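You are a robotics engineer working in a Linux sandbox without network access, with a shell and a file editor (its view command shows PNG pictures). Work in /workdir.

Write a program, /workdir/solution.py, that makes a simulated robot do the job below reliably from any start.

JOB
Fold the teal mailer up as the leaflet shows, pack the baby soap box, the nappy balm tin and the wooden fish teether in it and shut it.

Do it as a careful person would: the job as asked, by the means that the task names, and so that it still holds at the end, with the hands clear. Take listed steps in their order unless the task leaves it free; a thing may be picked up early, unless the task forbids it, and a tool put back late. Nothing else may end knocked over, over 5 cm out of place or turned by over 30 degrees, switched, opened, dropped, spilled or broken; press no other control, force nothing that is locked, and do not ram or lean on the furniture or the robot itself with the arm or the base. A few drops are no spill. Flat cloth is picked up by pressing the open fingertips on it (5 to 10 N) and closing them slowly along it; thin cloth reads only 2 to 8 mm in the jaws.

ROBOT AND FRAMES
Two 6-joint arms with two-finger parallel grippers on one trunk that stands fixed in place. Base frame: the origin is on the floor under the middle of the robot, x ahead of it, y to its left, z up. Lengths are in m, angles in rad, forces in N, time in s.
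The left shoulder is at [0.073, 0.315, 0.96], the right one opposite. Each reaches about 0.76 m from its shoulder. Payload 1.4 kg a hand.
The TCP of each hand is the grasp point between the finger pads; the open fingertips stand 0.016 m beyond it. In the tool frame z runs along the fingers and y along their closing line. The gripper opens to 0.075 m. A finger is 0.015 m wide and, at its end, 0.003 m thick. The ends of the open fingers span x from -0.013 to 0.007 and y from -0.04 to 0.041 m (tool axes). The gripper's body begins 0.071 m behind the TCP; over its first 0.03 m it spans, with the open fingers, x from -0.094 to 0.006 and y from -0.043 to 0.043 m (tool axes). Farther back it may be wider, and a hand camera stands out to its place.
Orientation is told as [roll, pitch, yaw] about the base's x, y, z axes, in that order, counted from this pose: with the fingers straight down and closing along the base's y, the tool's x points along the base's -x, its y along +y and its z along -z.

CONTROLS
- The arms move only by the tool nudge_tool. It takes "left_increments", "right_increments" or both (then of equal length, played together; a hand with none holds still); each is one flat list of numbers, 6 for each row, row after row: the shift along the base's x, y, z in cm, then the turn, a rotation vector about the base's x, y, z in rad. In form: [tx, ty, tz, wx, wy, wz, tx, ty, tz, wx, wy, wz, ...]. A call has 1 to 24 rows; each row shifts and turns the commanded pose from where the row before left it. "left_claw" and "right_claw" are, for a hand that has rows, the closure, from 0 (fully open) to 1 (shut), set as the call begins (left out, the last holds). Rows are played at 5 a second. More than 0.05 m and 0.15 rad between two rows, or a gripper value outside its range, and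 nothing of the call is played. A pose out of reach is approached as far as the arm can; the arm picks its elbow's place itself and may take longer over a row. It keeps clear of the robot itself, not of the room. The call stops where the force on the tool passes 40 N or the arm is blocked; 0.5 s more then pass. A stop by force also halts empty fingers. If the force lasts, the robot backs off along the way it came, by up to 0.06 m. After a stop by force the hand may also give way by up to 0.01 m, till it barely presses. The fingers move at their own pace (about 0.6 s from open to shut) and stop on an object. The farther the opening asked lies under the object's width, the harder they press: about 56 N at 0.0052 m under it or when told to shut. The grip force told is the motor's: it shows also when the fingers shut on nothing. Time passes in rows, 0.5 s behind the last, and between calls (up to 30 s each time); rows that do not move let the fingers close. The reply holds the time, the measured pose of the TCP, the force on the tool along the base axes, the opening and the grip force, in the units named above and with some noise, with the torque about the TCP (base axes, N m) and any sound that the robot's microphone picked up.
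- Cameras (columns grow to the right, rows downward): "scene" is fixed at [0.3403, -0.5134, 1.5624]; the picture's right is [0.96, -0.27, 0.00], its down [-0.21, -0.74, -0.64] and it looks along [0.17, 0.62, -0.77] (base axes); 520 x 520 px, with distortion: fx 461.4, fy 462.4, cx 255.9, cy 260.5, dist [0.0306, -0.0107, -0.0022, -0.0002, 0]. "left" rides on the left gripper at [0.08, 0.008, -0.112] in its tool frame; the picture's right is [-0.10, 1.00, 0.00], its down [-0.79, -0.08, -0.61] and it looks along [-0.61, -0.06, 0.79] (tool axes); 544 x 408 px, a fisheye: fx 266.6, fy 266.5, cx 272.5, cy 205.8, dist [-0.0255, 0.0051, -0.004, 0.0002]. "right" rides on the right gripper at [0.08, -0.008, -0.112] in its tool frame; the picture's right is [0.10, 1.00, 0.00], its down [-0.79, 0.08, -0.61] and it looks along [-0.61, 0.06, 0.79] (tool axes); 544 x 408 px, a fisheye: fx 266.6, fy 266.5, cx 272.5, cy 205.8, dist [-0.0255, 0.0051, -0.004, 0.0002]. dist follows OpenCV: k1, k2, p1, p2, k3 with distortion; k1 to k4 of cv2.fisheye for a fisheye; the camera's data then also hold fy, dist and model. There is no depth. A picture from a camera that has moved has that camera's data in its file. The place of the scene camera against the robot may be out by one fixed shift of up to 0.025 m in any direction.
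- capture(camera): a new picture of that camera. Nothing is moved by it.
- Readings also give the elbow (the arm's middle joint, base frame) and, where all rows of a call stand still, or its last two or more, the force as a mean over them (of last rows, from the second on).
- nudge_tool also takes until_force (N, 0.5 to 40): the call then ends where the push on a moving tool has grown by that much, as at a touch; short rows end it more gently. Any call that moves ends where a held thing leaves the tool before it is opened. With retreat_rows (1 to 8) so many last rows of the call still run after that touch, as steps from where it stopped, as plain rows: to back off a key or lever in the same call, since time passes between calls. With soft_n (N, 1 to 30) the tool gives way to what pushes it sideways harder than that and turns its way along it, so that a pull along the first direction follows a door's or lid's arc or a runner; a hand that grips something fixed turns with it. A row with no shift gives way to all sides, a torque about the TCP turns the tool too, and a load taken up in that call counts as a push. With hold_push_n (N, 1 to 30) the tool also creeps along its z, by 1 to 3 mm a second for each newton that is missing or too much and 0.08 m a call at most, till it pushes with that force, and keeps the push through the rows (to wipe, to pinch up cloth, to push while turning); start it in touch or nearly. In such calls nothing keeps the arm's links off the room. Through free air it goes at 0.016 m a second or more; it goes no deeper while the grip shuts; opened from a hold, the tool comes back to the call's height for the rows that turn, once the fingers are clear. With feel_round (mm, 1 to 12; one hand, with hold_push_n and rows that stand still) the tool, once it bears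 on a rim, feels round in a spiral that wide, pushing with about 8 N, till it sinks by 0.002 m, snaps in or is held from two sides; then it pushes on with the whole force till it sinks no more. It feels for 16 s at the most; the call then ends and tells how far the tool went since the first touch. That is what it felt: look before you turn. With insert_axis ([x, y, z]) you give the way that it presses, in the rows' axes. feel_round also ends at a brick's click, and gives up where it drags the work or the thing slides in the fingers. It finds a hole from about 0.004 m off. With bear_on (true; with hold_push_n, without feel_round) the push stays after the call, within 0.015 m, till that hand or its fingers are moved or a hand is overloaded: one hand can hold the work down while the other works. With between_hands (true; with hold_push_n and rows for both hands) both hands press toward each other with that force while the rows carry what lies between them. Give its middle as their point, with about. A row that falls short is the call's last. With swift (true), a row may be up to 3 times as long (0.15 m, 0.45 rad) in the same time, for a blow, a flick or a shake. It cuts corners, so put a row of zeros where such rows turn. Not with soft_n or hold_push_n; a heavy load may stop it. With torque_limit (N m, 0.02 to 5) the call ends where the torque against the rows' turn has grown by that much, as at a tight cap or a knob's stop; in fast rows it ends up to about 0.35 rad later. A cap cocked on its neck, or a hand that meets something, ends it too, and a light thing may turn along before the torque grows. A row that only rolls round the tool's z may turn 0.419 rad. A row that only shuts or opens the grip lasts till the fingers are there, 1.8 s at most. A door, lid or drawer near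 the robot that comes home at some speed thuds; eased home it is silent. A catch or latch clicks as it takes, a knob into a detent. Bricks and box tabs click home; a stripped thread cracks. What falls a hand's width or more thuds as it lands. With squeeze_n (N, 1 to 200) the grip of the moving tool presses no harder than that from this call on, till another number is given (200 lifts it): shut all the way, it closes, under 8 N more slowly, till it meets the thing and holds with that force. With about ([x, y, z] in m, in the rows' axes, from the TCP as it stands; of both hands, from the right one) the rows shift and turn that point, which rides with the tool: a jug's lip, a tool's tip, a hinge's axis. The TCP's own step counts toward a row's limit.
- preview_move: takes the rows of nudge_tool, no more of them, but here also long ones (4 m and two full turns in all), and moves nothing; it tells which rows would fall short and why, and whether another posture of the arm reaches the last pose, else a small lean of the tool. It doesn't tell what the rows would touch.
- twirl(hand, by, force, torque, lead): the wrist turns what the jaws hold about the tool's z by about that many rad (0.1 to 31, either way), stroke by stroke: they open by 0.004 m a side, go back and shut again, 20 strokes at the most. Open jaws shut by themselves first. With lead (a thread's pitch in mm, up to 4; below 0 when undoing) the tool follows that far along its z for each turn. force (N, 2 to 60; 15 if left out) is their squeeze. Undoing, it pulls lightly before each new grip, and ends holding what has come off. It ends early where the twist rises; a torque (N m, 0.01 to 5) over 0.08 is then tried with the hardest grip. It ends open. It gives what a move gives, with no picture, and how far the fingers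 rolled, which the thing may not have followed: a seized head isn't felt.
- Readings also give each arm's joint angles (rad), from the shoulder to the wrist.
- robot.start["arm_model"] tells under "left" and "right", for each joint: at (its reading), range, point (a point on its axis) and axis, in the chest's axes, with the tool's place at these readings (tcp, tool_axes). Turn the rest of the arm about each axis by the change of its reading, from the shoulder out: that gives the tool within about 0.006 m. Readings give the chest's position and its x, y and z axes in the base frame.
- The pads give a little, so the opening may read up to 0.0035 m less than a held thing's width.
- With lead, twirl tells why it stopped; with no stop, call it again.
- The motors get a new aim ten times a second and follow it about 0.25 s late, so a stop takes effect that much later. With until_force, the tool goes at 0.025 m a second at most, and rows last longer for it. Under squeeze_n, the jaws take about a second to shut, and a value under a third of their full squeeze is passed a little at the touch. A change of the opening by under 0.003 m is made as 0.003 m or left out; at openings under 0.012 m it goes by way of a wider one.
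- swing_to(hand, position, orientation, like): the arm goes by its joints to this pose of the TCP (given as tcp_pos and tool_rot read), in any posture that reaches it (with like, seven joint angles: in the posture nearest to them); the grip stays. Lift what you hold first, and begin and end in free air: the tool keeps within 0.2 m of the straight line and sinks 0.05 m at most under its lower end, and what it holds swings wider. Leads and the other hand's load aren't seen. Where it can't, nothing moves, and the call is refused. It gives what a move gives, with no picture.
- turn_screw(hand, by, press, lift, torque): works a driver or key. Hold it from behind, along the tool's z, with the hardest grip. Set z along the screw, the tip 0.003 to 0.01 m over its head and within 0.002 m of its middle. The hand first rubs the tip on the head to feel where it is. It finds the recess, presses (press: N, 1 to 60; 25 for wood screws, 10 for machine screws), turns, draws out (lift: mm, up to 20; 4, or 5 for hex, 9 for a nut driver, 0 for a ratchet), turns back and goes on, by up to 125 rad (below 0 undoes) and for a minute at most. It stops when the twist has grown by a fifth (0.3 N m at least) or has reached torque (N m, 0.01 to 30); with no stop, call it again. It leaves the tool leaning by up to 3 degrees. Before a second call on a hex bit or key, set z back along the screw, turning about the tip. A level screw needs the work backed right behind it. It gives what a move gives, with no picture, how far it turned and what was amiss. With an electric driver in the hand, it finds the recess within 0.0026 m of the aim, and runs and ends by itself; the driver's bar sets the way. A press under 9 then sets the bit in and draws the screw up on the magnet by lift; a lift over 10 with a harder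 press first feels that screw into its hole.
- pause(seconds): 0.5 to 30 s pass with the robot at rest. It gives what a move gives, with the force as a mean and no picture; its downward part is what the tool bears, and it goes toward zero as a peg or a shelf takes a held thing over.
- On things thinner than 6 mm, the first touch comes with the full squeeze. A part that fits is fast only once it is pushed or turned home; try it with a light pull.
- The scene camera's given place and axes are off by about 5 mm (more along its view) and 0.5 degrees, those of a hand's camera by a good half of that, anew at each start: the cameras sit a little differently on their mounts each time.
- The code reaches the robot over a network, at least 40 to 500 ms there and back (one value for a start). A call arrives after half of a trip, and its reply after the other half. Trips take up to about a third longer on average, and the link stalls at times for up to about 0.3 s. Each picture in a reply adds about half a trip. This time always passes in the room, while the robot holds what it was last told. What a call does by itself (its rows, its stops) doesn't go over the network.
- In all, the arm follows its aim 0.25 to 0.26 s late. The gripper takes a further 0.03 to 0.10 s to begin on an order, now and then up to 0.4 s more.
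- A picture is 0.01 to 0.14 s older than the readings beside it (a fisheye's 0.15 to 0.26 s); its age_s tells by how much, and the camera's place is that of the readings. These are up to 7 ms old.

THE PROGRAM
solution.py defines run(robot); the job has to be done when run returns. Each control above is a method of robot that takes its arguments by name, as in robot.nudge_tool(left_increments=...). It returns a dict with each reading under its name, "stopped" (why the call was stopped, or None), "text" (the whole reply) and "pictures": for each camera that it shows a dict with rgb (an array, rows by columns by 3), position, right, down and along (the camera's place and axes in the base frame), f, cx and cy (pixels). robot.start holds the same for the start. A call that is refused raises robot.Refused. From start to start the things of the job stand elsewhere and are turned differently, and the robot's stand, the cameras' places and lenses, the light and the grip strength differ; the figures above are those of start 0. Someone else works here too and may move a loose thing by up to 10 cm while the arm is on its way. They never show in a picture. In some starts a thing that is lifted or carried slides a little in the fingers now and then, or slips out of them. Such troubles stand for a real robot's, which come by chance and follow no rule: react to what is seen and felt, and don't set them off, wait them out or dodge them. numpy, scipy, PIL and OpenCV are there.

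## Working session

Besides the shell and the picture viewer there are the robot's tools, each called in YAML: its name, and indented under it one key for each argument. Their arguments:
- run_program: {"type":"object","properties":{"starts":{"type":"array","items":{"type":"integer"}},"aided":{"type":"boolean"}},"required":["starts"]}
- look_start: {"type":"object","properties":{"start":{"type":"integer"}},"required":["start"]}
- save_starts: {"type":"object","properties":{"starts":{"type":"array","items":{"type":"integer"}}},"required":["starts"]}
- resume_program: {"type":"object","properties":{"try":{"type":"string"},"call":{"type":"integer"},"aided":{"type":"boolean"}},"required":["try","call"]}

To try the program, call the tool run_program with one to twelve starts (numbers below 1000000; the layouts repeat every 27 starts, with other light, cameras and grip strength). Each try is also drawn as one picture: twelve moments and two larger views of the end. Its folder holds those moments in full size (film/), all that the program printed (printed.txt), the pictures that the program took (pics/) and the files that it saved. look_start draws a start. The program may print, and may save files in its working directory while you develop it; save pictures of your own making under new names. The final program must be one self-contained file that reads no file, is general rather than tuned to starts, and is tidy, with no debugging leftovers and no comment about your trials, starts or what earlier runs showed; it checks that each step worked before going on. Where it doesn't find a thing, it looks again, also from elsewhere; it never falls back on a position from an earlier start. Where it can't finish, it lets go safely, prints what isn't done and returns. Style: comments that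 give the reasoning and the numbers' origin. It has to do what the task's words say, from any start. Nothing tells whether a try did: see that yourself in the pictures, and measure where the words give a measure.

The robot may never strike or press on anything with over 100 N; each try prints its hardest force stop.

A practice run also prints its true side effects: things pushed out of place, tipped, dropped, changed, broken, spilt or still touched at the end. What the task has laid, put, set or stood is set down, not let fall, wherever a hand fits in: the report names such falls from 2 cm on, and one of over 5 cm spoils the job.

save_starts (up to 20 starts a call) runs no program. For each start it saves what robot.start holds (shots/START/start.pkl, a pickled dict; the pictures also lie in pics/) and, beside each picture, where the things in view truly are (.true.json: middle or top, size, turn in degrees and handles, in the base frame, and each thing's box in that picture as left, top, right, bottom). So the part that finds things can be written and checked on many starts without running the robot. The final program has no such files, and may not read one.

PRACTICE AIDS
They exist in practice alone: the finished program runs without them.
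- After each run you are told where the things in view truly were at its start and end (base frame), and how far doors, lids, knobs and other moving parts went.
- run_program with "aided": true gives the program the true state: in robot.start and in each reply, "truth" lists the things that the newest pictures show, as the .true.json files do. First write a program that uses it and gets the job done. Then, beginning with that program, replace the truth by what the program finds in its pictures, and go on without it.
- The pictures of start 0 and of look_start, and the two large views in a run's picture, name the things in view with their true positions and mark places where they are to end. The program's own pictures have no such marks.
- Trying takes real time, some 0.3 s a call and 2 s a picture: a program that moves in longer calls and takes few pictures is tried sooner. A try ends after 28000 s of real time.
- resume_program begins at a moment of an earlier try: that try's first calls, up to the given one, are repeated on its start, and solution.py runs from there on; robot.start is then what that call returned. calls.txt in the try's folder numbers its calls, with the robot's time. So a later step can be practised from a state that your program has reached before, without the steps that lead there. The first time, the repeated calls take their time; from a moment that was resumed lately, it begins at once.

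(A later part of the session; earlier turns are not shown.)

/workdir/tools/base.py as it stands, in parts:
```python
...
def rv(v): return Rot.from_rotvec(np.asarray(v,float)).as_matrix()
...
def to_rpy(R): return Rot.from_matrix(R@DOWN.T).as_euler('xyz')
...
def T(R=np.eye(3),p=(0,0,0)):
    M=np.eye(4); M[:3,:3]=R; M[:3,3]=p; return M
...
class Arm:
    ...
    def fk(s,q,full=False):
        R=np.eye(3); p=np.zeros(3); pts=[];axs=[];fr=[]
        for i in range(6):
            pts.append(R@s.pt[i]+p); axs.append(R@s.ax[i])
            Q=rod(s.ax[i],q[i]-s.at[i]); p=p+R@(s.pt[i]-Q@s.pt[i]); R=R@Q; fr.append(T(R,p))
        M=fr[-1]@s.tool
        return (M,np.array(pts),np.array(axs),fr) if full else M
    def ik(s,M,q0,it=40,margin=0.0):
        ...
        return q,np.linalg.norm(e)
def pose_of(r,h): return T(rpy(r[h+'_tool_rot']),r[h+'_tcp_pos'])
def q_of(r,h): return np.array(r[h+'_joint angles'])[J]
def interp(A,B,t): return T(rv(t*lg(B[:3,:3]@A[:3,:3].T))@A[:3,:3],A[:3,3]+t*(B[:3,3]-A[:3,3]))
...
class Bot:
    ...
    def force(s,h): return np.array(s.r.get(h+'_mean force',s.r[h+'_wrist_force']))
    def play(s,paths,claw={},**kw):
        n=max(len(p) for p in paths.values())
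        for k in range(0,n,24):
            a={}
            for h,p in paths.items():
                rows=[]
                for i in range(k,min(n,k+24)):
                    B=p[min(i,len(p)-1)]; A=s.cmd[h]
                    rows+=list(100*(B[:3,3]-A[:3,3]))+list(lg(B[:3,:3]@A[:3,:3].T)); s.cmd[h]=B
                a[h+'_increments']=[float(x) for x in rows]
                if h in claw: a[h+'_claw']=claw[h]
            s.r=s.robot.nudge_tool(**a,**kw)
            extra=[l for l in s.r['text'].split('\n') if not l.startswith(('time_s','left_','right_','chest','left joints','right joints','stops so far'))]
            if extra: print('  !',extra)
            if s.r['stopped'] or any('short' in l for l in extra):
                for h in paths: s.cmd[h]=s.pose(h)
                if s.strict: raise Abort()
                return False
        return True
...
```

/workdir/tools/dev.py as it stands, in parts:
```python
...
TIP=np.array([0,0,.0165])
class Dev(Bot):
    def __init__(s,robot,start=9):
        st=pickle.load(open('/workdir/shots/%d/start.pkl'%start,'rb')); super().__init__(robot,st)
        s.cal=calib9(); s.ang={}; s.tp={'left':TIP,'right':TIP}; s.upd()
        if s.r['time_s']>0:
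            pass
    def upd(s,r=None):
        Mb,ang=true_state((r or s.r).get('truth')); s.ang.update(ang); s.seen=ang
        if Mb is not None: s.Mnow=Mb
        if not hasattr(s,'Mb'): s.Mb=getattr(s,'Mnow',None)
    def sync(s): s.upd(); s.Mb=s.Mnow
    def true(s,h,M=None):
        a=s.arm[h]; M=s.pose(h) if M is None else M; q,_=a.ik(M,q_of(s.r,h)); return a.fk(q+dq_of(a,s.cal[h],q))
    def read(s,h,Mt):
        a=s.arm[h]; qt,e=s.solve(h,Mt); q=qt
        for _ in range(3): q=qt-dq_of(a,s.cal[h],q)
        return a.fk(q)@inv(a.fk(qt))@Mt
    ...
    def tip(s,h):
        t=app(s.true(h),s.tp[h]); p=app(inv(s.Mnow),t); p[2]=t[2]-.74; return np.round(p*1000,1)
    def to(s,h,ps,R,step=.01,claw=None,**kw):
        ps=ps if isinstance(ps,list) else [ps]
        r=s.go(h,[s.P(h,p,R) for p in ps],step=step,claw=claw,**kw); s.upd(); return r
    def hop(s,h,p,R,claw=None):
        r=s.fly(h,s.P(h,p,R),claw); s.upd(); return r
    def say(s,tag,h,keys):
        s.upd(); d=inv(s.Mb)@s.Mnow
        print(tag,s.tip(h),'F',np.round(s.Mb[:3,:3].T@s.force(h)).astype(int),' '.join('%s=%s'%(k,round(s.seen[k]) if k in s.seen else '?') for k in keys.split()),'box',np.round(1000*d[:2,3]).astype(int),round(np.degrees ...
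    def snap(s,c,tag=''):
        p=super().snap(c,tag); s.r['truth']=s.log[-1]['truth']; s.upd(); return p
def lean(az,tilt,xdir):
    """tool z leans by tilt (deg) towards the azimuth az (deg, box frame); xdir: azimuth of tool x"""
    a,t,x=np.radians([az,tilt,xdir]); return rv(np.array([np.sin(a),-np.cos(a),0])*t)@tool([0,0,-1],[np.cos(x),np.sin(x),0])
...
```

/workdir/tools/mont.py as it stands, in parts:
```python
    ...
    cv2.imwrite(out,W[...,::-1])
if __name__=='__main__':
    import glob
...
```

run_program:
  starts: [9]
  aided: true

```text
start 9: the program ran to its end; ended at 37 s after 23 calls; force stops 0; side effects: gift mailer is still touched; gift mailer right front ear is still touched; picture: runs/015_start9/film.png
truly, at the start (base frame, m): teal mailer middle [0.333, 0.003, 0.741], turned -91.0 degrees; baby soap box middle [0.469, 0.451, 0.749], turned 64.0 degrees; teal mailer inside top [0.337, 0.003, 0.743], turned -91.0 degrees; nappy balm tin middle [0.491, 0.267, 0.749], turned -99.0 degrees; wooden fish teether middle [0.286, -0.413, 0.749], turned 152.0 degrees; teal mailer right outer wall middle [0.33, -0.13, 0.741], turned to -0.0 degrees (shut 90.0, open 0.0); teal mailer right wall top middle [0.329, -0.162, 0.741], turned to 0.0 degrees (shut 90.0, open 0.0); teal mailer right front ear middle [0.249, -0.119, 0.741], turned to -0.0 degrees (shut 90.0, open 0.0); teal mailer right back ear middle [0.412, -0.123, 0.741], turned to 0.0 degrees (shut 90.0, open 0.0); teal mailer right inner wall middle [0.329, -0.194, 0.741], turned to 0.0 degrees (shut 90.0, open 0.0); teal mailer front wall middle [0.25, 0.005, 0.741], turned to 0.0 degrees (shut 90.0, open 0.0); teal mailer back wall middle [0.416, 0.001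, 0.741], turned to -0.0 degrees (shut 90.0, open 0.0); teal mailer left wall top middle [0.337, 0.167, 0.741], turned to 0.0 degrees (shut 90.0, open 0.0); teal mailer left outer wall middle [0.336, 0.135, 0.741], turned to -0.0 degrees (shut 90.0, open 0.0); teal mailer left front ear middle [0.254, 0.128, 0.741], turned to -0.0 degrees (shut 90.0, open 0.0); teal mailer left inner wall middle [0.338, 0.199, 0.741], turned to 0.0 degrees (shut 90.0, open 0.0)
truly, at the end (base frame, m): teal mailer middle [0.36, 0.004, 0.741], turned -95.0 degrees; baby soap box middle [0.469, 0.451, 0.749], turned 64.0 degrees; teal mailer inside top [0.364, 0.003, 0.743], turned -95.0 degrees; nappy balm tin middle [0.491, 0.267, 0.749], turned -99.0 degrees; wooden fish teether middle [0.286, -0.413, 0.749], turned 152.0 degrees; teal mailer right front ear middle [0.268, -0.112, 0.742], turned to -0.0 degrees (shut 90.0, open 0.0); teal mailer right wall top middle [0.345, -0.16, 0.742], turned to 0.0 degrees (shut 90.0, open 0.0); teal mailer right outer wall middle [0.348, -0.128, 0.742], turned to 0.1 degrees (shut 90.0, open 0.0); teal mailer right inner wall middle [0.342, -0.192, 0.742], turned to 0.0 degrees (shut 90.0, open 0.0); teal mailer back wall middle [0.443, -0.004, 0.741], turned to 0.0 degrees (shut 90.0, open 0.0); teal mailer front wall middle [0.277, 0.011, 0.742], turned to 0.2 degrees (shut 90.0, open 0.0); teal mailer left outer wall middle [0.371, 0.136, 0.742], turned to 0.2 degrees (shut 90.0, open 0.0); teal mailer left back ear middle [0.452, 0.12, 0.742], turned to 0.1 degrees (shut 90.0, open 0.0); teal mailer left front ear middle [0.289, 0.134, 0.742], turned to 0.0 degrees (shut 90.0, open 0.0); teal mailer left wall top middle [0.374, 0.168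, 0.742], turned to -0.0 degrees (shut 90.0, open 0.0); teal mailer right back ear middle [0.43, -0.127, 0.742], turned to 0.1 degrees (shut 90.0, open 0.0)
truly, parts that move: teal mailer right outer wall turns from 90 (shut) to 0 (open) degrees: -0 at the start, -0 to 0.1 on the way, 0.1 at the end; teal mailer right wall top turns from 90 (shut) to 0 (open) degrees: 0 at the start, 0 to 0 on the way, 0 at the end; teal mailer right front ear turns from 90 (shut) to 0 (open) degrees: -0 at the start, -0 to -0 on the way, -0 at the end; teal mailer right back ear turns from 90 (shut) to 0 (open) degrees: 0 at the start, 0 to 0.1 on the way, 0.1 at the end; teal mailer right inner wall turns from 90 (shut) to 0 (open) degrees: 0 at the start, 0 to 0 on the way, 0 at the end; teal mailer front wall turns from 90 (shut) to 0 (open) degrees: 0 at the start, 0 to 0.2 on the way, 0.2 at the end; teal mailer back wall turns from 90 (shut) to 0 (open) degrees: -0 at the start, -0 to -0 on the way, 0 at the end; teal mailer left wall top turns from 90 (shut) to 0 (open) degrees: 0 at the start, 0 to 0 on the way, -0 at the end
bear [ 1.  4. 14.] [-30.2  -2.4   0. ] []
table -2.8
edge [149.7 -78.5  -2. ] F [ 6 -2  4] F=0 eFR=0 oR=0 box [0 0] 0
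[ 1.  4. 16.]
edge [148.7 -77.2  -1.6] F [ 8 -2  3] F=0 eFR=0 oR=0 box [ 0 -1] -1
[ 2.  6. 15.]
edge [148.7 -75.7  -1.3] F [ 8 -1  3] F=0 eFR=0 oR=0 box [-1 -2] -1
[ 1.  4. 14.]
edge [148.6 -74.3  -0.9] F [ 8 -1 -1] F=0 eFR=0 oR=0 box [-2 -3] -2
[-0.  6. 16.]
edge [148.6 -74.3  -1.2] F [ 8 -2  0] F=0 eFR=0 oR=0 box [-2 -3] -2
[ 1.  6. 16.]
edge [148.8 -74.4  -1.3] F [6 0 1] F=0 eFR=0 oR=0 box [-2 -3] -2
[ 0.  6. 16.]
edge [148.4 -74.4  -1.5] F [9 0 6] F=0 eFR=0 oR=0 box [-2 -3] -2
[ 4.  4. 15.]
edge [148.8 -68.4  -1.1] F [ 8 -1  2] F=0 eFR=0 oR=0 box [-5 -5] -4
[ 2.  5. 14.]
ABORT at line [17]
calls 24
```

```bash
cd /workdir; cat > solution.py <<'E'
import sys; sys.path.insert(0,'/workdir/tools')
from dev import *
@guarded
def run(b,robot):
    RL=lean(0,0,-135)
    b.hop('right',(200,-40,120),lean(0,0,-60),claw=1)
    R=lean(0,0,-90); b.hop('left',(0,50,40),R,claw=0); b.to('left',[(0,50,10),(0,50,0,0,0,-4)],R,step=.006)
    b.to('left',[(0,50,0,0,2,-4),(0,135,0,0,2,-4)],R); b.to('left',(0,135,40),R); b.sync()
    RL=lean(0,0,180)
    b.hop('left',(-20,70,50),RL,claw=0); b.to('left',[(-20,70,10),(-20,70,0,0,0,-3)],RL,step=.006); b.bear('left',20)
    K='F'; U=30
    def rel(d,step=.003):
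        M=b.cmd['right'].copy(); M[:3,3]+=b.Mb[:3,:3]@np.array(d)/1000; b.go('right',M,step=step); b.upd()
    for tilt,op,N in ((10,0,8),(10,16,8),(10,16,14),(25,16,10)):
        RR=lean(90,tilt,0); b.tp['right']=TIP+np.array([0,-np.sign(RR[2,1])*(op/2+2.2)/1000,0])
        b.hop('right',(U,-122,40),RR,claw=1-op/75); b.snap('scene'); b.sync()
        z0=b.touch('right',(U,-120),RR); print('==',tilt,op,N,'table',z0,b.force('right'))
        b.to('right',[(U,-120,z0,0,0,-1),(U,-116,z0,0,N,-1)],RR,step=.003)
        L=[]
        for k in range(14):
            t=b.tip('right'); f=b.Mb[:3,:3].T@b.force('right'); L.append([t[1],t[2]-z0,f[1],f[2],b.ang['F']])
            if t[1]>-108 and t[2]-z0>np.radians(b.ang['F'])*55+2: break
            rel((0,0,1.5))
        print(np.round(L,1).T)
        b.to('right',(U,-130,t[2]),RR); b.say('off','right',K); b.to('right',(U,-130,40),RR)
    b.snap('right'); b.snap('left'); b.snap('scene')
E
```

```text
(no output)
```

run_program:
  starts: [9]
  aided: true

```text
start 9: the program ran to its end; ended at 12 s after 7 calls; force stops 0; side effects: gift mailer back is still touched; picture: runs/016_start9/film.png
truly, at the start (base frame, m): teal mailer middle [0.333, 0.003, 0.741], turned -91.0 degrees; baby soap box middle [0.469, 0.451, 0.749], turned 64.0 degrees; teal mailer inside top [0.337, 0.003, 0.743], turned -91.0 degrees; nappy balm tin middle [0.491, 0.267, 0.749], turned -99.0 degrees; wooden fish teether middle [0.286, -0.413, 0.749], turned 152.0 degrees; teal mailer right outer wall middle [0.33, -0.13, 0.741], turned to -0.0 degrees (shut 90.0, open 0.0); teal mailer right wall top middle [0.329, -0.162, 0.741], turned to 0.0 degrees (shut 90.0, open 0.0); teal mailer right front ear middle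 [0.249, -0.119, 0.741], turned to -0.0 degrees (shut 90.0, open 0.0); teal mailer right back ear middle [0.412, -0.123, 0.741], turned to 0.0 degrees (shut 90.0, open 0.0); teal mailer right inner wall middle [0.329, -0.194, 0.741], turned to 0.0 degrees (shut 90.0, open 0.0); teal mailer front wall middle [0.25, 0.005, 0.741], turned to 0.0 degrees (shut 90.0, open 0.0); teal mailer back wall middle [0.416, 0.001, 0.741], turned to -0.0 degrees (shut 90.0, open 0.0); teal mailer left wall top middle [0.337, 0.167, 0.741], turned to 0.0 degrees (shut 90.0, open 0.0); teal mailer left outer wall middle [0.336, 0.135, 0.741], turned to -0.0 degrees (shut 90.0, open 0.0); teal mailer left front ear middle [0.254, 0.128, 0.741], turned to -0.0 degrees (shut 90.0, open 0.0); teal mailer left inner wall middle [0.338, 0.199, 0.741], turned to 0.0 degrees (shut 90.0, open 0.0)
truly, at the end (base frame, m): teal mailer middle [0.369, -0.002, 0.742], turned -91.0 degrees; baby soap box middle [0.469, 0.451, 0.749], turned 64.0 degrees; teal mailer inside top [0.373, -0.002, 0.743], turned -91.0 degrees; nappy balm tin middle [0.491, 0.267, 0.749], turned -99.0 degrees; wooden fish teether middle [0.286, -0.413, 0.749], turned 152.0 degrees; teal mailer back wall middle [0.452, -0.002, 0.741], turned to 0.0 degrees (shut 90.0, open 0.0); teal mailer lid middle [0.533, -0.003, 0.742], turned to 0.0 degrees (shut 90.0, open 0.0); teal mailer left back ear middle [0.452, 0.121, 0.742], turned to 0.1 degrees (shut 90.0, open 0.0); teal mailer right back ear middle [0.449, -0.126, 0.742], turned to 0.1 degrees (shut 90.0, open 0.0); teal mailer left outer wall middle [0.37, 0.131, 0.742], turned to 0.0 degrees (shut 90.0, open 0.0); teal mailer left lid wing middle [0.535, 0.11,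 0.742], turned to 0.1 degrees (shut 90.0, open 0.0); teal mailer front wall middle [0.286, -0.001, 0.742], turned to -0.0 degrees (shut 90.0, open 0.0); teal mailer right outer wall middle [0.368, -0.134, 0.742], turned to 0.2 degrees (shut 90.0, open 0.0); teal mailer right lid wing middle [0.533, -0.116, 0.742], turned to 0.1 degrees (shut 90.0, open 0.0); teal mailer right front ear middle [0.286, -0.124, 0.742], turned to 0.0 degrees (shut 90.0, open 0.0); teal mailer right inner wall middle [0.367, -0.198, 0.742], turned to -0.0 degrees (shut 90.0, open 0.0)
truly, parts that move: teal mailer right outer wall turns from 90 (shut) to 0 (open) degrees: -0 at the start, -0 to 0.2 on the way, 0.2 at the end; teal mailer right wall top turns from 90 (shut) to 0 (open) degrees: 0 at the start, 0 to 0 on the way, -0 at the end; teal mailer right front ear turns from 90 (shut) to 0 (open) degrees: -0 at the start, -0 to -0 on the way, 0 at the end; teal mailer right back ear turns from 90 (shut) to 0 (open) degrees: 0 at the start, 0 to 0.1 on the way, 0.1 at the end; teal mailer right inner wall turns from 90 (shut) to 0 (open) degrees: 0 at the start, 0 to 0 on the way, -0 at the end; teal mailer front wall turns from 90 (shut) to 0 (open) degrees: 0 at the start, 0 to 0 on the way, -0 at the end; teal mailer back wall turns from 90 (shut) to 0 (open) degrees: -0 at the start, -0 to -0 on the way, 0 at the end; teal mailer left wall top turns from 90 (shut) to 0 (open) degrees: 0 at the start, 0 to 0 on the way, 0 at the end
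  ! ["left hand out of reach, approached as far as the arm can: row 10 (row 10: the arm can't take that pose from this posture; short by 0.007 m and 0.0 rad)"]
ABORT at line [8]
calls 8
```

```bash
cd /workdir; cat > tools/mock.py <<'E'
import sys; sys.path.insert(0,'/workdir/tools'); sys.path.insert(0,'/workdir')
from base import *
class Mock:
    class Refused(Exception): pass
    def __init__(s,start=9,shift=(0,0,0)):
        s.start=pickle.load(open('/workdir/shots/%d/start.pkl'%start,'rb')); s._n=0
        s.truth=json.load(open('/workdir/shots/%d/pics/000_scene.true.json'%start))['things']; s.start['truth']=s.truth
        s.arm={h:Arm(s.start,h) for h in('left','right')}; s.q={h:q_of(s.start,h) for h in s.arm}; s.cmd={h:pose_of(s.start,h) for h in s.arm}; s.shift=np.array(shift)
    def reply(s,text=''):
        s._n+=1; r=dict(s.start); r['text']=text or 'time_s'; r['stopped']=None
        if s._n==6:
            for t in s.truth:
                for k in('centre','pivot'):
                    if k in t and 'mailer' in t['name']: t[k]=list(np.array(t[k])+s.shift)
        for h in s.arm:
            M=s.arm[h].fk(s.q[h]); r[h+'_tcp_pos']=M[:3,3]; r[h+'_tool_rot']=to_rpy(M[:3,:3]); r[h+'_joint angles']=np.insert(s.q[h],2,0)
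        return r
    def nudge_tool(s,**k):
        for h in s.arm:
            for row in np.reshape(k.get(h+'_increments',[]),(-1,6)):
                s.cmd[h]=T(rv(row[3:])@s.cmd[h][:3,:3],s.cmd[h][:3,3]+row[:3]/100); s.q[h],e=s.arm[h].ik(s.cmd[h],s.q[h])
                if e>2e-3:
                    import traceback; print('MOCK short',h,round(e,4),s.cmd[h][:3,3],s.q[h],[x.lineno for x in traceback.extract_stack() if 'solution' in x.filename])
        return s.reply()
    def pause(s,**k): return s.reply()
    def capture(s,camera): return s.reply()
if __name__=='__main__':
    import solution,io,contextlib,os
    os.chdir('/tmp'); o=io.StringIO()
    with contextlib.redirect_stdout(o): solution.run(Mock(9,(float(sys.argv[1]) if len(sys.argv)>1 else 0,0,0)))
    print('\n'.join([l for l in o.getvalue().split('\n') if 'MOCK' in l or 'unreach' in l or 'ABORT' in l or 'calls' in l][:20]))
E
python3 - <<'E'
s=open('/workdir/solution.py').read()
s=s.replace("(0,50,40),R,claw=0); b.to('left',[(0,50,10),(0,50,0,0,0,-4)]","(0,0,40),R,claw=0); b.to('left',[(0,0,10),(0,0,0,0,0,-4)]").replace("[(0,50,0,0,2,-4),(0,135,0,0,2,-4)],R); b.to('left',(0,135,40),R)","[(0,0,0,0,2,-4),(0,75,0,0,2,-4)],R); b.to('left',(0,75,40),R)")
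s=s.replace("RL=lean(0,0,180)","RL=lean(45,10,180)").replace("-20,70","-20,50")
open('/workdir/solution.py','w').write(s)
E
python3 tools/mock.py 0.055
```

```text
calls 35
```

run_program:
  starts: [9]
  aided: true

```text
start 9: the program ran to its end; ended at 23 s after 12 calls; force stops 0; side effects: gift mailer is still touched; picture: runs/017_start9/film.png
truly, at the start (base frame, m): teal mailer middle [0.333, 0.003, 0.741], turned -91.0 degrees; baby soap box middle [0.469, 0.451, 0.749], turned 64.0 degrees; teal mailer inside top [0.337, 0.003, 0.743], turned -91.0 degrees; nappy balm tin middle [0.491, 0.267, 0.749], turned -99.0 degrees; wooden fish teether middle [0.286, -0.413, 0.749], turned 152.0 degrees; teal mailer right outer wall middle [0.33, -0.13, 0.741], turned to -0.0 degrees (shut 90.0, open 0.0); teal mailer right wall top middle [0.329, -0.162, 0.741], turned to 0.0 degrees (shut 90.0, open 0.0); teal mailer right front ear middle [0.249, -0.119, 0.741], turned to -0.0 degrees (shut 90.0, open 0.0); teal mailer right back ear middle [0.412, -0.123, 0.741], turned to 0.0 degrees (shut 90.0, open 0.0); teal mailer right inner wall middle [0.329, -0.194, 0.741], turned to 0.0 degrees (shut 90.0, open 0.0); teal mailer front wall middle [0.25, 0.005, 0.741], turned to 0.0 degrees (shut 90.0, open 0.0); teal mailer back wall middle [0.416, 0.001, 0.741], turned to -0.0 degrees (shut 90.0, open 0.0); teal mailer left wall top middle [0.337, 0.167, 0.741], turned to 0.0 degrees (shut 90.0, open 0.0); teal mailer left outer wall middle [0.336, 0.135, 0.741], turned to -0.0 degrees (shut 90.0, open 0.0); teal mailer left front ear middle [0.254, 0.128, 0.741], turned to -0.0 degrees (shut 90.0, open 0.0); teal mailer left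 inner wall middle [0.338, 0.199, 0.741], turned to 0.0 degrees (shut 90.0, open 0.0)
truly, at the end (base frame, m): teal mailer middle [0.376, -0.001, 0.741], turned -90.0 degrees; baby soap box middle [0.469, 0.451, 0.749], turned 64.0 degrees; teal mailer inside top [0.38, -0.001, 0.743], turned -90.0 degrees; nappy balm tin middle [0.491, 0.267, 0.749], turned -99.0 degrees; wooden fish teether middle [0.286, -0.413, 0.749], turned 152.0 degrees; teal mailer back wall middle [0.459, -0.002, 0.741], turned to 0.0 degrees (shut 90.0, open 0.0); teal mailer left back ear middle [0.458, 0.122, 0.742], turned to 0.0 degrees (shut 90.0, open 0.0); teal mailer right front ear middle [0.293, -0.125, 0.742], turned to 0.0 degrees (shut 90.0, open 0.0); teal mailer lid middle [0.54, -0.002, 0.742], turned to -0.0 degrees (shut 90.0, open 0.0); teal mailer left outer wall middle [0.376, 0.131, 0.741], turned to 0.0 degrees (shut 90.0, open 0.0); teal mailer front wall middle [0.293, -0.001, 0.742], turned to 0.1 degrees (shut 90.0, open 0.0); teal mailer right outer wall middle [0.375, -0.134, 0.742], turned to 0.0 degrees (shut 90.0, open 0.0); teal mailer right wall top middle [0.375, -0.166, 0.742], turned to -0.0 degrees (shut 90.0, open 0.0); teal mailer right inner wall middle [0.375, -0.198, 0.742], turned to -0.0 degrees (shut 90.0, open 0.0); teal mailer left lid wing middle [0.541, 0.111, 0.742], turned to 0.1 degrees (shut 90.0, open 0.0); teal mailer left wall top middle [0.376, 0.163, 0.742], turned to -0.0 degrees (shut 90.0, open 0.0)
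truly, parts that move: teal mailer right outer wall turns from 90 (shut) to 0 (open) degrees: -0 at the start, -0 to 0.1 on the way, 0 at the end; teal mailer right wall top turns from 90 (shut) to 0 (open) degrees: 0 at the start, 0 to 0 on the way, -0 at the end; teal mailer right front ear turns from 90 (shut) to 0 (open) degrees: -0 at the start, -0 to -0 on the way, 0 at the end; teal mailer right back ear turns from 90 (shut) to 0 (open) degrees: 0 at the start, 0 to 0 on the way, 0 at the end; teal mailer right inner wall turns from 90 (shut) to 0 (open) degrees: 0 at the start, 0 to 0 on the way, -0 at the end; teal mailer front wall turns from 90 (shut) to 0 (open) degrees: 0 at the start, 0 to 0.1 on the way, 0.1 at the end; teal mailer back wall turns from 90 (shut) to 0 (open) degrees: -0 at the start, -0 to -0 on the way, 0 at the end; teal mailer left wall top turns from 90 (shut) to 0 (open) degrees: 0 at the start, 0 to 0 on the way, -0 at the end
bear [-1.  1. 21.] [-21.1  49.1   3.9] []
  ! ['right hand out of reach, approached as far as the arm can: row 5 (row 5: the arm would meet the other arm; short by 0.015 m and 0.087 rad)']
ABORT at line [16]
calls 13
```

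```bash
cd /workdir; cat > solution.py <<'E'
import sys; sys.path.insert(0,'/workdir/tools')
from dev import *
@guarded
def run(b,robot):
    def rel(d,step=.003):
        M=b.cmd['right'].copy(); M[:3,3]+=b.Mb[:3,:3]@np.array(d)/1000; b.go('right',M,step=step); b.upd()
    RL=lean(0,30,-90); RR=lean(180,15,-90)
    b.hop('right',(235,0,60),RR,claw=1)
    b.hop('left',(-60,0,50),RL,claw=1); b.to('left',[(-60,0,10),(-60,0,0,0,0,-3)],RL,step=.006); b.bear('left',12)
    b.snap('scene'); K='oR tR iR'
    z0=b.touch('right',(232,0),RR)
    b.to('right',[(232,0,z0,0,0,-1),(226,0,z0,-6,0,-1)],RR,step=.003)
    L=[]
    for k in range(12):
        t=b.tip('right'); f=b.Mb[:3,:3].T@b.force('right'); L.append([t[0],t[2]-z0,f[0],f[2],b.ang['oR'],b.ang['tR'],b.ang['iR']]); rel((-.3,0,2+k/2))
    print(np.round(L,1).T)
    b.to('right',(245,0,t[2]),RR); b.say('off','right',K); print(b.ang)
    RR=lean(180,35,-90)
    b.hop('right',(240,0,10),RR); b.to('right',[(240,0,z0+2),(215,0,z0+2)],RR,step=.005); b.say('under','right',K)
    b.to('right',[(150,0,z0+4)],RR,step=.01); b.say('under','right',K)
    print('n',robot._n)
    def arc(a,r): a=np.radians(a); return (103.3+r*np.cos(a),0,z0+r*np.sin(a))
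    for top,hold in ((20,0),(40,0),(60,0),(90,0),(90,20),(110,0),(130,0)):
        a0=b.ang['oR']
        ps=[arc(a,42) for a in np.arange(max(8,a0-35),top,10)]+[arc(top,42)]
        b.to('right',ps,RR); b.say('to %d'%top,'right',K)
        if hold: b.r=robot.pause(seconds=hold); b.say(' held','right',K)
        b.to('right',ps[::-1][1:],RR,step=.02); b.say('   off','right',K)
        b.r=robot.pause(seconds=10); b.upd(); print('   10s',b.ang['oR'])
    b.snap('right'); b.snap('left'); b.snap('scene')
E
python3 tools/mock.py
```

```text
calls 48
```

run_program:
  starts: [9]
  aided: true

```text
start 9: the program ran to its end; ended at 38 s after 26 calls; force stops 1, the hardest at 46 N; side effects: gift mailer is still touched; picture: runs/018_start9/film.png
truly, at the start (base frame, m): teal mailer middle [0.333, 0.003, 0.741], turned -91.0 degrees; baby soap box middle [0.469, 0.451, 0.749], turned 64.0 degrees; teal mailer inside top [0.337, 0.003, 0.743], turned -91.0 degrees; nappy balm tin middle [0.491, 0.267, 0.749], turned -99.0 degrees; wooden fish teether middle [0.286, -0.413, 0.749], turned 152.0 degrees; teal mailer right outer wall middle [0.33, -0.13, 0.741], turned to -0.0 degrees (shut 90.0, open 0.0); teal mailer right wall top middle [0.329, -0.162, 0.741], turned to 0.0 degrees (shut 90.0, open 0.0); teal mailer right front ear middle [0.249, -0.119, 0.741], turned to -0.0 degrees (shut 90.0, open 0.0); teal mailer right back ear middle [0.412, -0.123, 0.741], turned to 0.0 degrees (shut 90.0, open 0.0); teal mailer right inner wall middle [0.329, -0.194, 0.741], turned to 0.0 degrees (shut 90.0, open 0.0); teal mailer front wall middle [0.25, 0.005, 0.741], turned to 0.0 degrees (shut 90.0, open 0.0); teal mailer back wall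 middle [0.416, 0.001, 0.741], turned to -0.0 degrees (shut 90.0, open 0.0); teal mailer left wall top middle [0.337, 0.167, 0.741], turned to 0.0 degrees (shut 90.0, open 0.0); teal mailer left outer wall middle [0.336, 0.135, 0.741], turned to -0.0 degrees (shut 90.0, open 0.0); teal mailer left front ear middle [0.254, 0.128, 0.741], turned to -0.0 degrees (shut 90.0, open 0.0); teal mailer left inner wall middle [0.338, 0.199, 0.741], turned to 0.0 degrees (shut 90.0, open 0.0)
truly, at the end (base frame, m): teal mailer middle [0.334, 0.015, 0.742], turned -92.0 degrees; baby soap box middle [0.469, 0.451, 0.749], turned 64.0 degrees; teal mailer inside top [0.338, 0.015, 0.743], turned -92.0 degrees; nappy balm tin middle [0.491, 0.267, 0.749], turned -99.0 degrees; wooden fish teether middle [0.286, -0.413, 0.749], turned 152.0 degrees; teal mailer right inner wall middle [0.328, -0.181, 0.743], turned to 0.6 degrees (shut 90.0, open 0.0); teal mailer left outer wall middle [0.338, 0.148, 0.742], turned to 0.2 degrees (shut 90.0, open 0.0); teal mailer right wall top middle [0.329, -0.149, 0.742], turned to 0.5 degrees (shut 90.0, open 0.0); teal mailer front wall middle [0.251, 0.018, 0.742], turned to 0.3 degrees (shut 90.0, open 0.0); teal mailer left front ear middle [0.257, 0.142, 0.742], turned to 0.1 degrees (shut 90.0, open 0.0); teal mailer back wall middle [0.417, 0.013, 0.742], turned to 0.0 degrees (shut 90.0, open 0.0); teal mailer left wall top middle [0.339, 0.18, 0.742], turned to 0.0 degrees (shut 90.0, open 0.0); teal mailer left back ear middle [0.42, 0.136, 0.742], turned to 0.1 degrees (shut 90.0, open 0.0); teal mailer right outer wall middle [0.33, -0.117, 0.742], turned to 0.7 degrees (shut 90.0, open 0.0); teal mailer left inner wall middle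 [0.34, 0.212, 0.742], turned to 0.0 degrees (shut 90.0, open 0.0); teal mailer right front ear middle [0.248, -0.105, 0.742], turned to -0.0 degrees (shut 90.0, open 0.0)
truly, parts that move: teal mailer right outer wall turns from 90 (shut) to 0 (open) degrees: -0 at the start, -0 to 5.2 on the way, 0.7 at the end; teal mailer right wall top turns from 90 (shut) to 0 (open) degrees: 0 at the start, 0 to 4.9 on the way, 0.5 at the end; teal mailer right front ear turns from 90 (shut) to 0 (open) degrees: -0 at the start, -0 to -0 on the way, -0 at the end; teal mailer right back ear turns from 90 (shut) to 0 (open) degrees: 0 at the start, 0 to 0 on the way, -0 at the end; teal mailer right inner wall turns from 90 (shut) to 0 (open) degrees: 0 at the start, 0 to 4.5 on the way, 0.6 at the end; teal mailer front wall turns from 90 (shut) to 0 (open) degrees: 0 at the start, 0 to 0.3 on the way, 0.3 at the end; teal mailer back wall turns from 90 (shut) to 0 (open) degrees: -0 at the start, -0 to -0 on the way, 0 at the end; teal mailer left wall top turns from 90 (shut) to 0 (open) degrees: 0 at the start, 0 to 0 on the way, 0 at the end
bear [-0.  5. 13.] [-60.5  -3.4   0.8] []
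[[224.6 224.9 224.6 224.6 224.5 224.4 223.5 222.9 211.8 210.8 210.5 210.1]
 [  1.    1.4   2.1   5.2   8.9  14.   18.5  22.4  32.1  37.6  43.6  51.5]
 [  7.4   3.4   5.3   5.4   4.    4.1   4.1   4.1   0.7   0.   -0.1  -0.2]
 [  5.9   0.3  -2.6  -2.4  -1.4  -2.   -2.3  -2.2  -2.1  -2.5  -1.6  -1.5]
 [  0.    0.    0.2   1.3   2.3   3.3   4.3   5.2  -0.   -0.   -0.   -0. ]
 [ -0.   -0.   -0.    0.4   1.5   2.8   3.9   4.9   0.4   0.4   0.4   0.4]
 [ -0.   -0.    0.    0.3   1.2   2.5   3.5   4.5   0.5   0.5   0.5   0.5]]
off [242.2  -0.8  49.3] F [0 0 1] oR=0 tR=0 iR=0 box [1 0] 0
{'oR': -0.0, 'tR': 0.4, 'eFR': -0.0, 'eBR': -0.0, 'iR': 0.5, 'F': 0.1, 'B': 0.0, 'tL': -0.0, 'oL': 0.0, 'eFL': 0.0, 'iL': -0.0, 'wR': 0.0, 'eBL': 0.0}
under [224.6  -2.5  -2.9] F [14  1 12] oR=0 tR=0 iR=0 box [2 0] 0
  ! ['stopped in row 3 (right hand): the force on the tool passed its limit at 46 N (the readings are from after the stop); the commanded pose is now the measured one']
ABORT at line [20]
calls 27
```

```bash
cd /workdir; cat > solution.py <<'E'
import sys; sys.path.insert(0,'/workdir/tools')
from dev import *
@guarded
def run(b,robot):
    b.strict=False
    def rel(d,step=.003):
        M=b.cmd['right'].copy(); M[:3,3]+=b.Mb[:3,:3]@np.array(d)/1000; b.go('right',M,step=step); b.upd()
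    RL=lean(0,20,-90); RR=lean(180,15,-90)
    b.hop('right',(235,0,60),RR,claw=1)
    b.hop('left',(-70,0,50),RL,claw=1); b.to('left',[(-70,0,10),(-70,0,0,0,0,-3)],RL,step=.006); b.bear('left',22)
    b.snap('scene'); K='oR tR iR'
    def F(): return b.Mb[:3,:3].T@b.force('right')
    RR=lean(180,0,-90)
    for name,u,z in (('air',190,15),('card',190,0),('table',270,0)):
        b.to('right',(u,-30,20),RR); L=[]
        b.to('right',(u,-30,z,0,0,0 if z else -10),RR,step=.006)
        for d in (10,10,10,10,10,-15,-15,-10,-10,-10): rel((0,d,0),.005); L.append(np.r_[b.tip('right')[1:],F()[1:]])
        print(name); print(np.round(L,1).T); b.to('right',(u,-30,20),RR)
    for tilt,op,fz in ((45,20,2),(45,20,10),(35,20,10),(50,20,10),(45,70,10),(45,0,10)):
        RR=lean(180,tilt,-90); b.tp['right']=TIP+np.array([0,-np.sign(RR[2,1])*(op/2+2.2)/1000,0]); b.sync()
        b.hop('right',(236,0,20),RR,claw=1-op/75)
        z0=b.touch('right',(232,0),RR); print('==',tilt,op,fz,z0); L=[]
        for fu in (0,4,8,12,16,20):
            b.to('right',(228,0,z0,-fu-fz*.5,0,-fz),RR,step=.003); t=b.tip('right'); f=F(); L.append([t[0],t[2]-z0,f[0],f[2],b.ang['oR']+b.ang['tR']+b.ang['iR'],b.r['right_opening']*1000])
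            if t[0]<219: break
        print(np.round(L,1).T); b.to('right',[(240,0,z0+3),(240,0,20)],RR)
    b.snap('right'); b.snap('left'); b.snap('scene')
E
python3 tools/mock.py
```

```text
calls 84
```

run_program:
  starts: [9]
  aided: true

```text
start 9: the program ran to its end; ended at 141 s after 94 calls; force stops 2, the hardest at 40 N; side effects: gift mailer is still touched; picture: runs/019_start9/film.png
truly, at the start (base frame, m): teal mailer middle [0.333, 0.003, 0.741], turned -91.0 degrees; baby soap box middle [0.469, 0.451, 0.749], turned 64.0 degrees; teal mailer inside top [0.337, 0.003, 0.743], turned -91.0 degrees; nappy balm tin middle [0.491, 0.267, 0.749], turned -99.0 degrees; wooden fish teether middle [0.286, -0.413, 0.749], turned 152.0 degrees; teal mailer right outer wall middle [0.33, -0.13, 0.741], turned to -0.0 degrees (shut 90.0, open 0.0); teal mailer right wall top middle [0.329, -0.162, 0.741], turned to 0.0 degrees (shut 90.0, open 0.0); teal mailer right front ear middle [0.249, -0.119, 0.741], turned to -0.0 degrees (shut 90.0, open 0.0); teal mailer right back ear middle [0.412, -0.123, 0.741], turned to 0.0 degrees (shut 90.0, open 0.0); teal mailer right inner wall middle [0.329, -0.194, 0.741], turned to 0.0 degrees (shut 90.0, open 0.0); teal mailer front wall middle [0.25, 0.005, 0.741], turned to 0.0 degrees (shut 90.0, open 0.0); teal mailer back wall middle [0.416, 0.001, 0.741], turned to -0.0 degrees (shut 90.0, open 0.0); teal mailer left wall top middle [0.337, 0.167, 0.741], turned to 0.0 degrees (shut 90.0, open 0.0); teal mailer left outer wall middle [0.336, 0.135, 0.741], turned to -0.0 degrees (shut 90.0, open 0.0); teal mailer left front ear middle [0.254, 0.128, 0.741], turned to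 -0.0 degrees (shut 90.0, open 0.0); teal mailer left inner wall middle [0.338, 0.199, 0.741], turned to 0.0 degrees (shut 90.0, open 0.0)
truly, at the end (base frame, m): teal mailer middle [0.33, 0.022, 0.741], turned -94.0 degrees; baby soap box middle [0.469, 0.451, 0.749], turned 64.0 degrees; teal mailer inside top [0.334, 0.022, 0.743], turned -94.0 degrees; nappy balm tin middle [0.491, 0.267, 0.749], turned -99.0 degrees; wooden fish teether middle [0.286, -0.413, 0.749], turned 152.0 degrees; teal mailer left outer wall middle [0.338, 0.155, 0.742], turned to 0.0 degrees (shut 90.0, open 0.0); teal mailer right inner wall middle [0.318, -0.174, 0.743], turned to 1.3 degrees (shut 90.0, open 0.0); teal mailer left front ear middle [0.256, 0.151, 0.742], turned to 0.1 degrees (shut 90.0, open 0.0); teal mailer right wall top middle [0.319, -0.142, 0.742], turned to 1.2 degrees (shut 90.0, open 0.0); teal mailer front wall middle [0.247, 0.027, 0.742], turned to 0.2 degrees (shut 90.0, open 0.0); teal mailer left wall top middle [0.34, 0.187, 0.742], turned to -0.0 degrees (shut 90.0, open 0.0); teal mailer left back ear middle [0.419, 0.141, 0.742], turned to 0.1 degrees (shut 90.0, open 0.0); teal mailer back wall middle [0.413, 0.017, 0.741], turned to -0.0 degrees (shut 90.0, open 0.0); teal mailer right outer wall middle [0.321, -0.11, 0.742], turned to 0.3 degrees (shut 90.0, open 0.0); teal mailer left inner wall middle [0.342, 0.219, 0.742], turned to -0.0 degrees (shut 90.0, open 0.0); teal mailer right back ear middle [0.404, -0.106, 0.742], turned to 0.0 degrees (shut 90.0, open 0.0)
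truly, parts that move: teal mailer right outer wall turns from 90 (shut) to 0 (open) degrees: -0 at the start, -0 to 4.8 on the way, 0.3 at the end; teal mailer right wall top turns from 90 (shut) to 0 (open) degrees: 0 at the start, -0.4 to 2.8 on the way, 1.2 at the end; teal mailer right front ear turns from 90 (shut) to 0 (open) degrees: -0 at the start, -0 to -0 on the way, -0 at the end; teal mailer right back ear turns from 90 (shut) to 0 (open) degrees: 0 at the start, 0 to 0 on the way, 0 at the end; teal mailer right inner wall turns from 90 (shut) to 0 (open) degrees: 0 at the start, 0 to 2.4 on the way, 1.3 at the end; teal mailer front wall turns from 90 (shut) to 0 (open) degrees: 0 at the start, 0 to 0.3 on the way, 0.2 at the end; teal mailer back wall turns from 90 (shut) to 0 (open) degrees: -0 at the start, -0 to -0 on the way, -0 at the end; teal mailer left wall top turns from 90 (shut) to 0 (open) degrees: 0 at the start, 0 to 0 on the way, -0 at the end
bear [ 0.  7. 20.] [-71.   -3.1   0. ] []
air
[[-21.4 -11.2  -1.2   7.9  18.1   2.  -11.9 -21.8 -31.8 -41.9]
 [ 15.5  14.9  15.1  14.6  15.5  14.3  13.8  15.1  14.9  14.4]
 [ -1.8  -3.1  -1.8  -1.3  -2.1   1.7   2.7   2.5   2.3   2.3]
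 [  1.3   1.    0.    0.9   0.8  -2.2  -0.9  -1.7  -1.3  -0.6]]
card
[[-31.7 -30.7 -26.1 -20.9 -12.2 -13.5 -14.8 -17.6 -19.4 -21.2]
 [ -0.    0.3   0.4   0.5   0.5  -0.1  -0.4  -0.8  -1.3  -0.4]
 [ -2.3  -4.5  -5.   -5.5  -6.3   1.3   3.6   5.4   4.7   7.6]
 [ 15.    8.9   5.8   6.5   6.9  11.2  17.9  20.3  21.9  23.9]]
table
[[-35.8 -29.2 -24.7  -8.3   1.   -0.5  -3.2  -5.7  -6.8  -7.4]
 [ -2.1  -1.7  -1.9  -2.1  -2.4  -2.7  -2.5  -2.4  -2.7  -2.4]
 [ -3.1  -3.4  -4.9  -4.8  -3.1   3.4   5.2   5.4   7.6   8.2]
 [  4.5   2.4   3.5   2.6   3.4   8.5  15.1  13.3  12.2  12.1]]
== 45 20 2 -4.0
[[231.1 225.9 225.2 224.5 223.7 223.1]
 [  0.3   0.9   1.4   1.8   2.3   2.4]
 [  5.    3.4  12.   13.3  16.8  17.2]
 [  6.8   4.3   4.2   6.7   5.8   4.5]
 [  0.    0.    0.1   0.2   0.3   0.5]
 [ 19.9  19.9  20.3  20.3  20.6  20.6]]
== 45 20 10 -3.8
[[232.  229.1 224.7 223.6 223.7 223. ]
 [ -1.5  -1.   -0.1   0.    0.9   1.6]
 [ 15.5  16.   14.5  19.6  18.   20. ]
 [ 19.4  18.6  13.   14.6  13.2  10. ]
 [  0.6   0.6   0.5   0.4   0.8   1. ]
 [ 19.6  19.9  19.9  20.3  20.3  20.6]]
== 35 20 10 -3.5
  ! ['stopped in row 3 (right hand): the force on the tool passed its limit at 40 N (the readings are from after the stop); the commanded pose is now the measured one']
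[[232.6 231.3 229.4 214.7]
 [ -0.8  -0.5   0.7   1.1]
 [ 12.8  16.9   2.7   9.2]
 [ 21.4  20.6   4.9   5.8]
 [  1.5   1.5   1.5   9.3]
 [ 19.9  19.9  19.9  20.3]]
== 50 20 10 -4.2
[[230.9 224.6 218.1]
 [ -1.   -0.2   0.7]
 [ 15.6  11.8   3.2]
 [ 19.3  13.2   4.4]
 [  3.1   3.4   5.8]
 [ 19.6  19.6  19.9]]
== 45 70 10 -3.5
  ! ['stopped in row 3 (right hand): the force on the tool passed its limit at 40 N (the readings are from after the stop); the commanded pose is now the measured one']
[[229.1 228.2 226.9 210.5]
 [ -0.9  -0.5   0.8   2.6]
 [ 14.6  15.6   3.8   2. ]
 [ 20.4  21.3   5.1   1.1]
 [  3.3   3.3   3.3  10. ]
 [ 69.3  69.3  69.6  70. ]]
== 45 0 10 -4.6
[[230.2 226.3 225.9 225.9 225.9 225.5]
 [ -1.3  -0.2  -0.1   0.4   1.4   4.2]
 [ 16.3  13.5  14.4   8.2   4.5   5.9]
 [ 22.   14.3  14.2   7.5   1.    0.4]
 [  3.4   3.4   3.3   3.4   3.7   5.4]
 [  0.    0.    0.    0.    0.    0. ]]
calls 95
```

```bash
cd /workdir; cat > solution.py <<'E'
import sys; sys.path.insert(0,'/workdir/tools')
from dev import *
@guarded
def run(b,robot):
    def rel(d,step=.003):
        M=b.cmd['right'].copy(); M[:3,3]+=b.Mb[:3,:3]@np.array(d)/1000; b.go('right',M,step=step); b.upd()
    RL=lean(0,30,-90); RR=lean(180,35,-90); op=20; b.tp['right']=TIP+np.array([0,-np.sign(RR[2,1])*(op/2+2.2)/1000,0])
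    b.hop('right',(235,0,60),RR,claw=1-op/75)
    b.hop('left',(-70,0,50),RL,claw=1); b.to('left',[(-70,0,10),(-70,0,0,0,0,-3)],RL,step=.006); b.bear('left',15)
    b.snap('scene'); K='oR tR iR'
    z0=b.touch('right',(231,0),RR)
    for k in range(3):
        b.to('right',[(231,0,z0,0,0,0),(226,0,z0,-7,0,0)],RR,step=.003); b.say('edge','right',K)
        b.to('right',(226,0,z0+8,-7,0,0),RR,step=.002); b.say('up','right',K)
        if b.tip('right')[0]<219 and b.ang['oR']>2: break
        b.to('right',[(226,0,z0+7),(232,0,z0+7),(232,0,z0+1)],RR,step=.004); b.say('off','right',K); print(b.ang['oR'],b.ang['tR'],b.ang['iR'])
    else: raise Abort
    b.to('right',[(200,0,z0+6),(150,0,z0+6)],RR,step=.01); b.say('under','right',K)
    print('n',robot._n)
    def arc(a,r): a=np.radians(a); return (103.3+r*np.cos(a),0,z0+r*np.sin(a))
    for top,hold in ((20,0),(40,0),(60,0),(90,0),(90,20),(110,0),(130,0)):
        a0=b.ang['oR']
        ps=[arc(a,42) for a in np.arange(max(8,a0-35),top,10)]+[arc(top,42)]
        b.to('right',ps,RR); b.say('to %d'%top,'right',K)
        if hold: b.r=robot.pause(seconds=hold); b.say(' held','right',K)
        b.to('right',ps[::-1][1:],RR,step=.02); b.say('   off','right',K)
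        b.r=robot.pause(seconds=10); b.upd(); print('   10s',b.ang['oR'])
    b.snap('right'); b.snap('left'); b.snap('scene')
E
python3 tools/mock.py
```

```text
ABORT at line [17]
calls 18
```

run_program:
  starts: [9]
  aided: true

```text
start 9: the program ran to its end; ended at 27 s after 15 calls; force stops 1, the hardest at 50 N; side effects: gift mailer is still touched; gift mailer right inner is still touched; picture: runs/020_start9/film.png
truly, at the start (base frame, m): teal mailer middle [0.333, 0.003, 0.741], turned -91.0 degrees; baby soap box middle [0.469, 0.451, 0.749], turned 64.0 degrees; teal mailer inside top [0.337, 0.003, 0.743], turned -91.0 degrees; nappy balm tin middle [0.491, 0.267, 0.749], turned -99.0 degrees; wooden fish teether middle [0.286, -0.413, 0.749], turned 152.0 degrees; teal mailer right outer wall middle [0.33, -0.13, 0.741], turned to -0.0 degrees (shut 90.0, open 0.0); teal mailer right wall top middle [0.329, -0.162, 0.741], turned to 0.0 degrees (shut 90.0, open 0.0); teal mailer right front ear middle [0.249, -0.119, 0.741], turned to -0.0 degrees (shut 90.0, open 0.0); teal mailer right back ear middle [0.412, -0.123, 0.741], turned to 0.0 degrees (shut 90.0, open 0.0); teal mailer right inner wall middle [0.329, -0.194, 0.741], turned to 0.0 degrees (shut 90.0, open 0.0); teal mailer front wall middle [0.25, 0.005, 0.741], turned to 0.0 degrees (shut 90.0, open 0.0); teal mailer back wall middle [0.416, 0.001, 0.741], turned to -0.0 degrees (shut 90.0, open 0.0); teal mailer left wall top middle [0.337, 0.167, 0.741], turned to 0.0 degrees (shut 90.0, open 0.0); teal mailer left outer wall middle [0.336, 0.135, 0.741], turned to -0.0 degrees (shut 90.0, open 0.0); teal mailer left front ear middle [0.254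, 0.128, 0.741], turned to -0.0 degrees (shut 90.0, open 0.0); teal mailer left inner wall middle [0.338, 0.199, 0.741], turned to 0.0 degrees (shut 90.0, open 0.0)
truly, at the end (base frame, m): teal mailer middle [0.332, 0.0, 0.741], turned -91.0 degrees; baby soap box middle [0.469, 0.451, 0.749], turned 64.0 degrees; teal mailer inside top [0.336, 0.0, 0.743], turned -91.0 degrees; nappy balm tin middle [0.491, 0.267, 0.749], turned -99.0 degrees; wooden fish teether middle [0.286, -0.413, 0.749], turned 152.0 degrees; teal mailer right inner wall middle [0.328, -0.195, 0.75], turned to 10.9 degrees (shut 90.0, open 0.0); teal mailer right wall top middle [0.329, -0.164, 0.742], turned to 4.5 degrees (shut 90.0, open 0.0); teal mailer left outer wall middle [0.335, 0.133, 0.742], turned to 0.0 degrees (shut 90.0, open 0.0); teal mailer right outer wall middle [0.33, -0.132, 0.741], turned to -0.0 degrees (shut 90.0, open 0.0); teal mailer left wall top middle [0.335, 0.165, 0.742], turned to -0.0 degrees (shut 90.0, open 0.0); teal mailer left front ear middle [0.253, 0.125, 0.742], turned to 0.0 degrees (shut 90.0, open 0.0); teal mailer left back ear middle [0.416, 0.122, 0.742], turned to 0.0 degrees (shut 90.0, open 0.0); teal mailer front wall middle [0.249, 0.002, 0.742], turned to 0.1 degrees (shut 90.0, open 0.0); teal mailer left inner wall middle [0.336, 0.197, 0.742], turned to -0.0 degrees (shut 90.0, open 0.0); teal mailer back wall middle [0.415, -0.001, 0.742], turned to 0.0 degrees (shut 90.0, open 0.0); teal mailer right front ear middle [0.248, -0.122, 0.742], turned to -0.0 degrees (shut 90.0, open 0.0)
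truly, parts that move: teal mailer right outer wall turns from 90 (shut) to 0 (open) degrees: -0 at the start, -0 to 6.5 on the way, -0 at the end; teal mailer right wall top turns from 90 (shut) to 0 (open) degrees: 0 at the start, 0 to 4.5 on the way, 4.5 at the end; teal mailer right front ear turns from 90 (shut) to 0 (open) degrees: -0 at the start, -0 to -0 on the way, -0 at the end; teal mailer right back ear turns from 90 (shut) to 0 (open) degrees: 0 at the start, 0 to 0 on the way, 0 at the end; teal mailer right inner wall turns from 90 (shut) to 0 (open) degrees: 0 at the start, 0 to 11 on the way, 10.9 at the end; teal mailer front wall turns from 90 (shut) to 0 (open) degrees: 0 at the start, 0 to 0.1 on the way, 0.1 at the end; teal mailer back wall turns from 90 (shut) to 0 (open) degrees: -0 at the start, -0 to -0 on the way, 0 at the end; teal mailer left wall top turns from 90 (shut) to 0 (open) degrees: 0 at the start, 0 to 0 on the way, -0 at the end
bear [-0.  6. 14.] [-70.1  -3.8   0.5] []
edge [224.3  -2.4  -2.7] F [13  0  9] oR=0 tR=0 iR=0 box [3 0] 0
up [224.6  -2.8   1.6] F [ 9  2 -1] oR=1 tR=1 iR=1 box [3 0] 0
off [229.9  -1.5  -2.9] F [ 0 -2  3] oR=1 tR=1 iR=1 box [3 0] 0
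0.8 0.7 0.6
edge [216.3  -1.4  -1.3] F [ 5 -1  1] oR=4 tR=3 iR=2 box [3 0] 0
up [215.5  -1.4   5. ] F [ 2  0 -3] oR=6 tR=4 iR=3 box [3 0] 0
  ! ['stopped in row 6 (right hand): the force on the tool passed its limit at 50 N (the readings are from after the stop); the commanded pose is now the measured one']
ABORT at line [18]
calls 16
```

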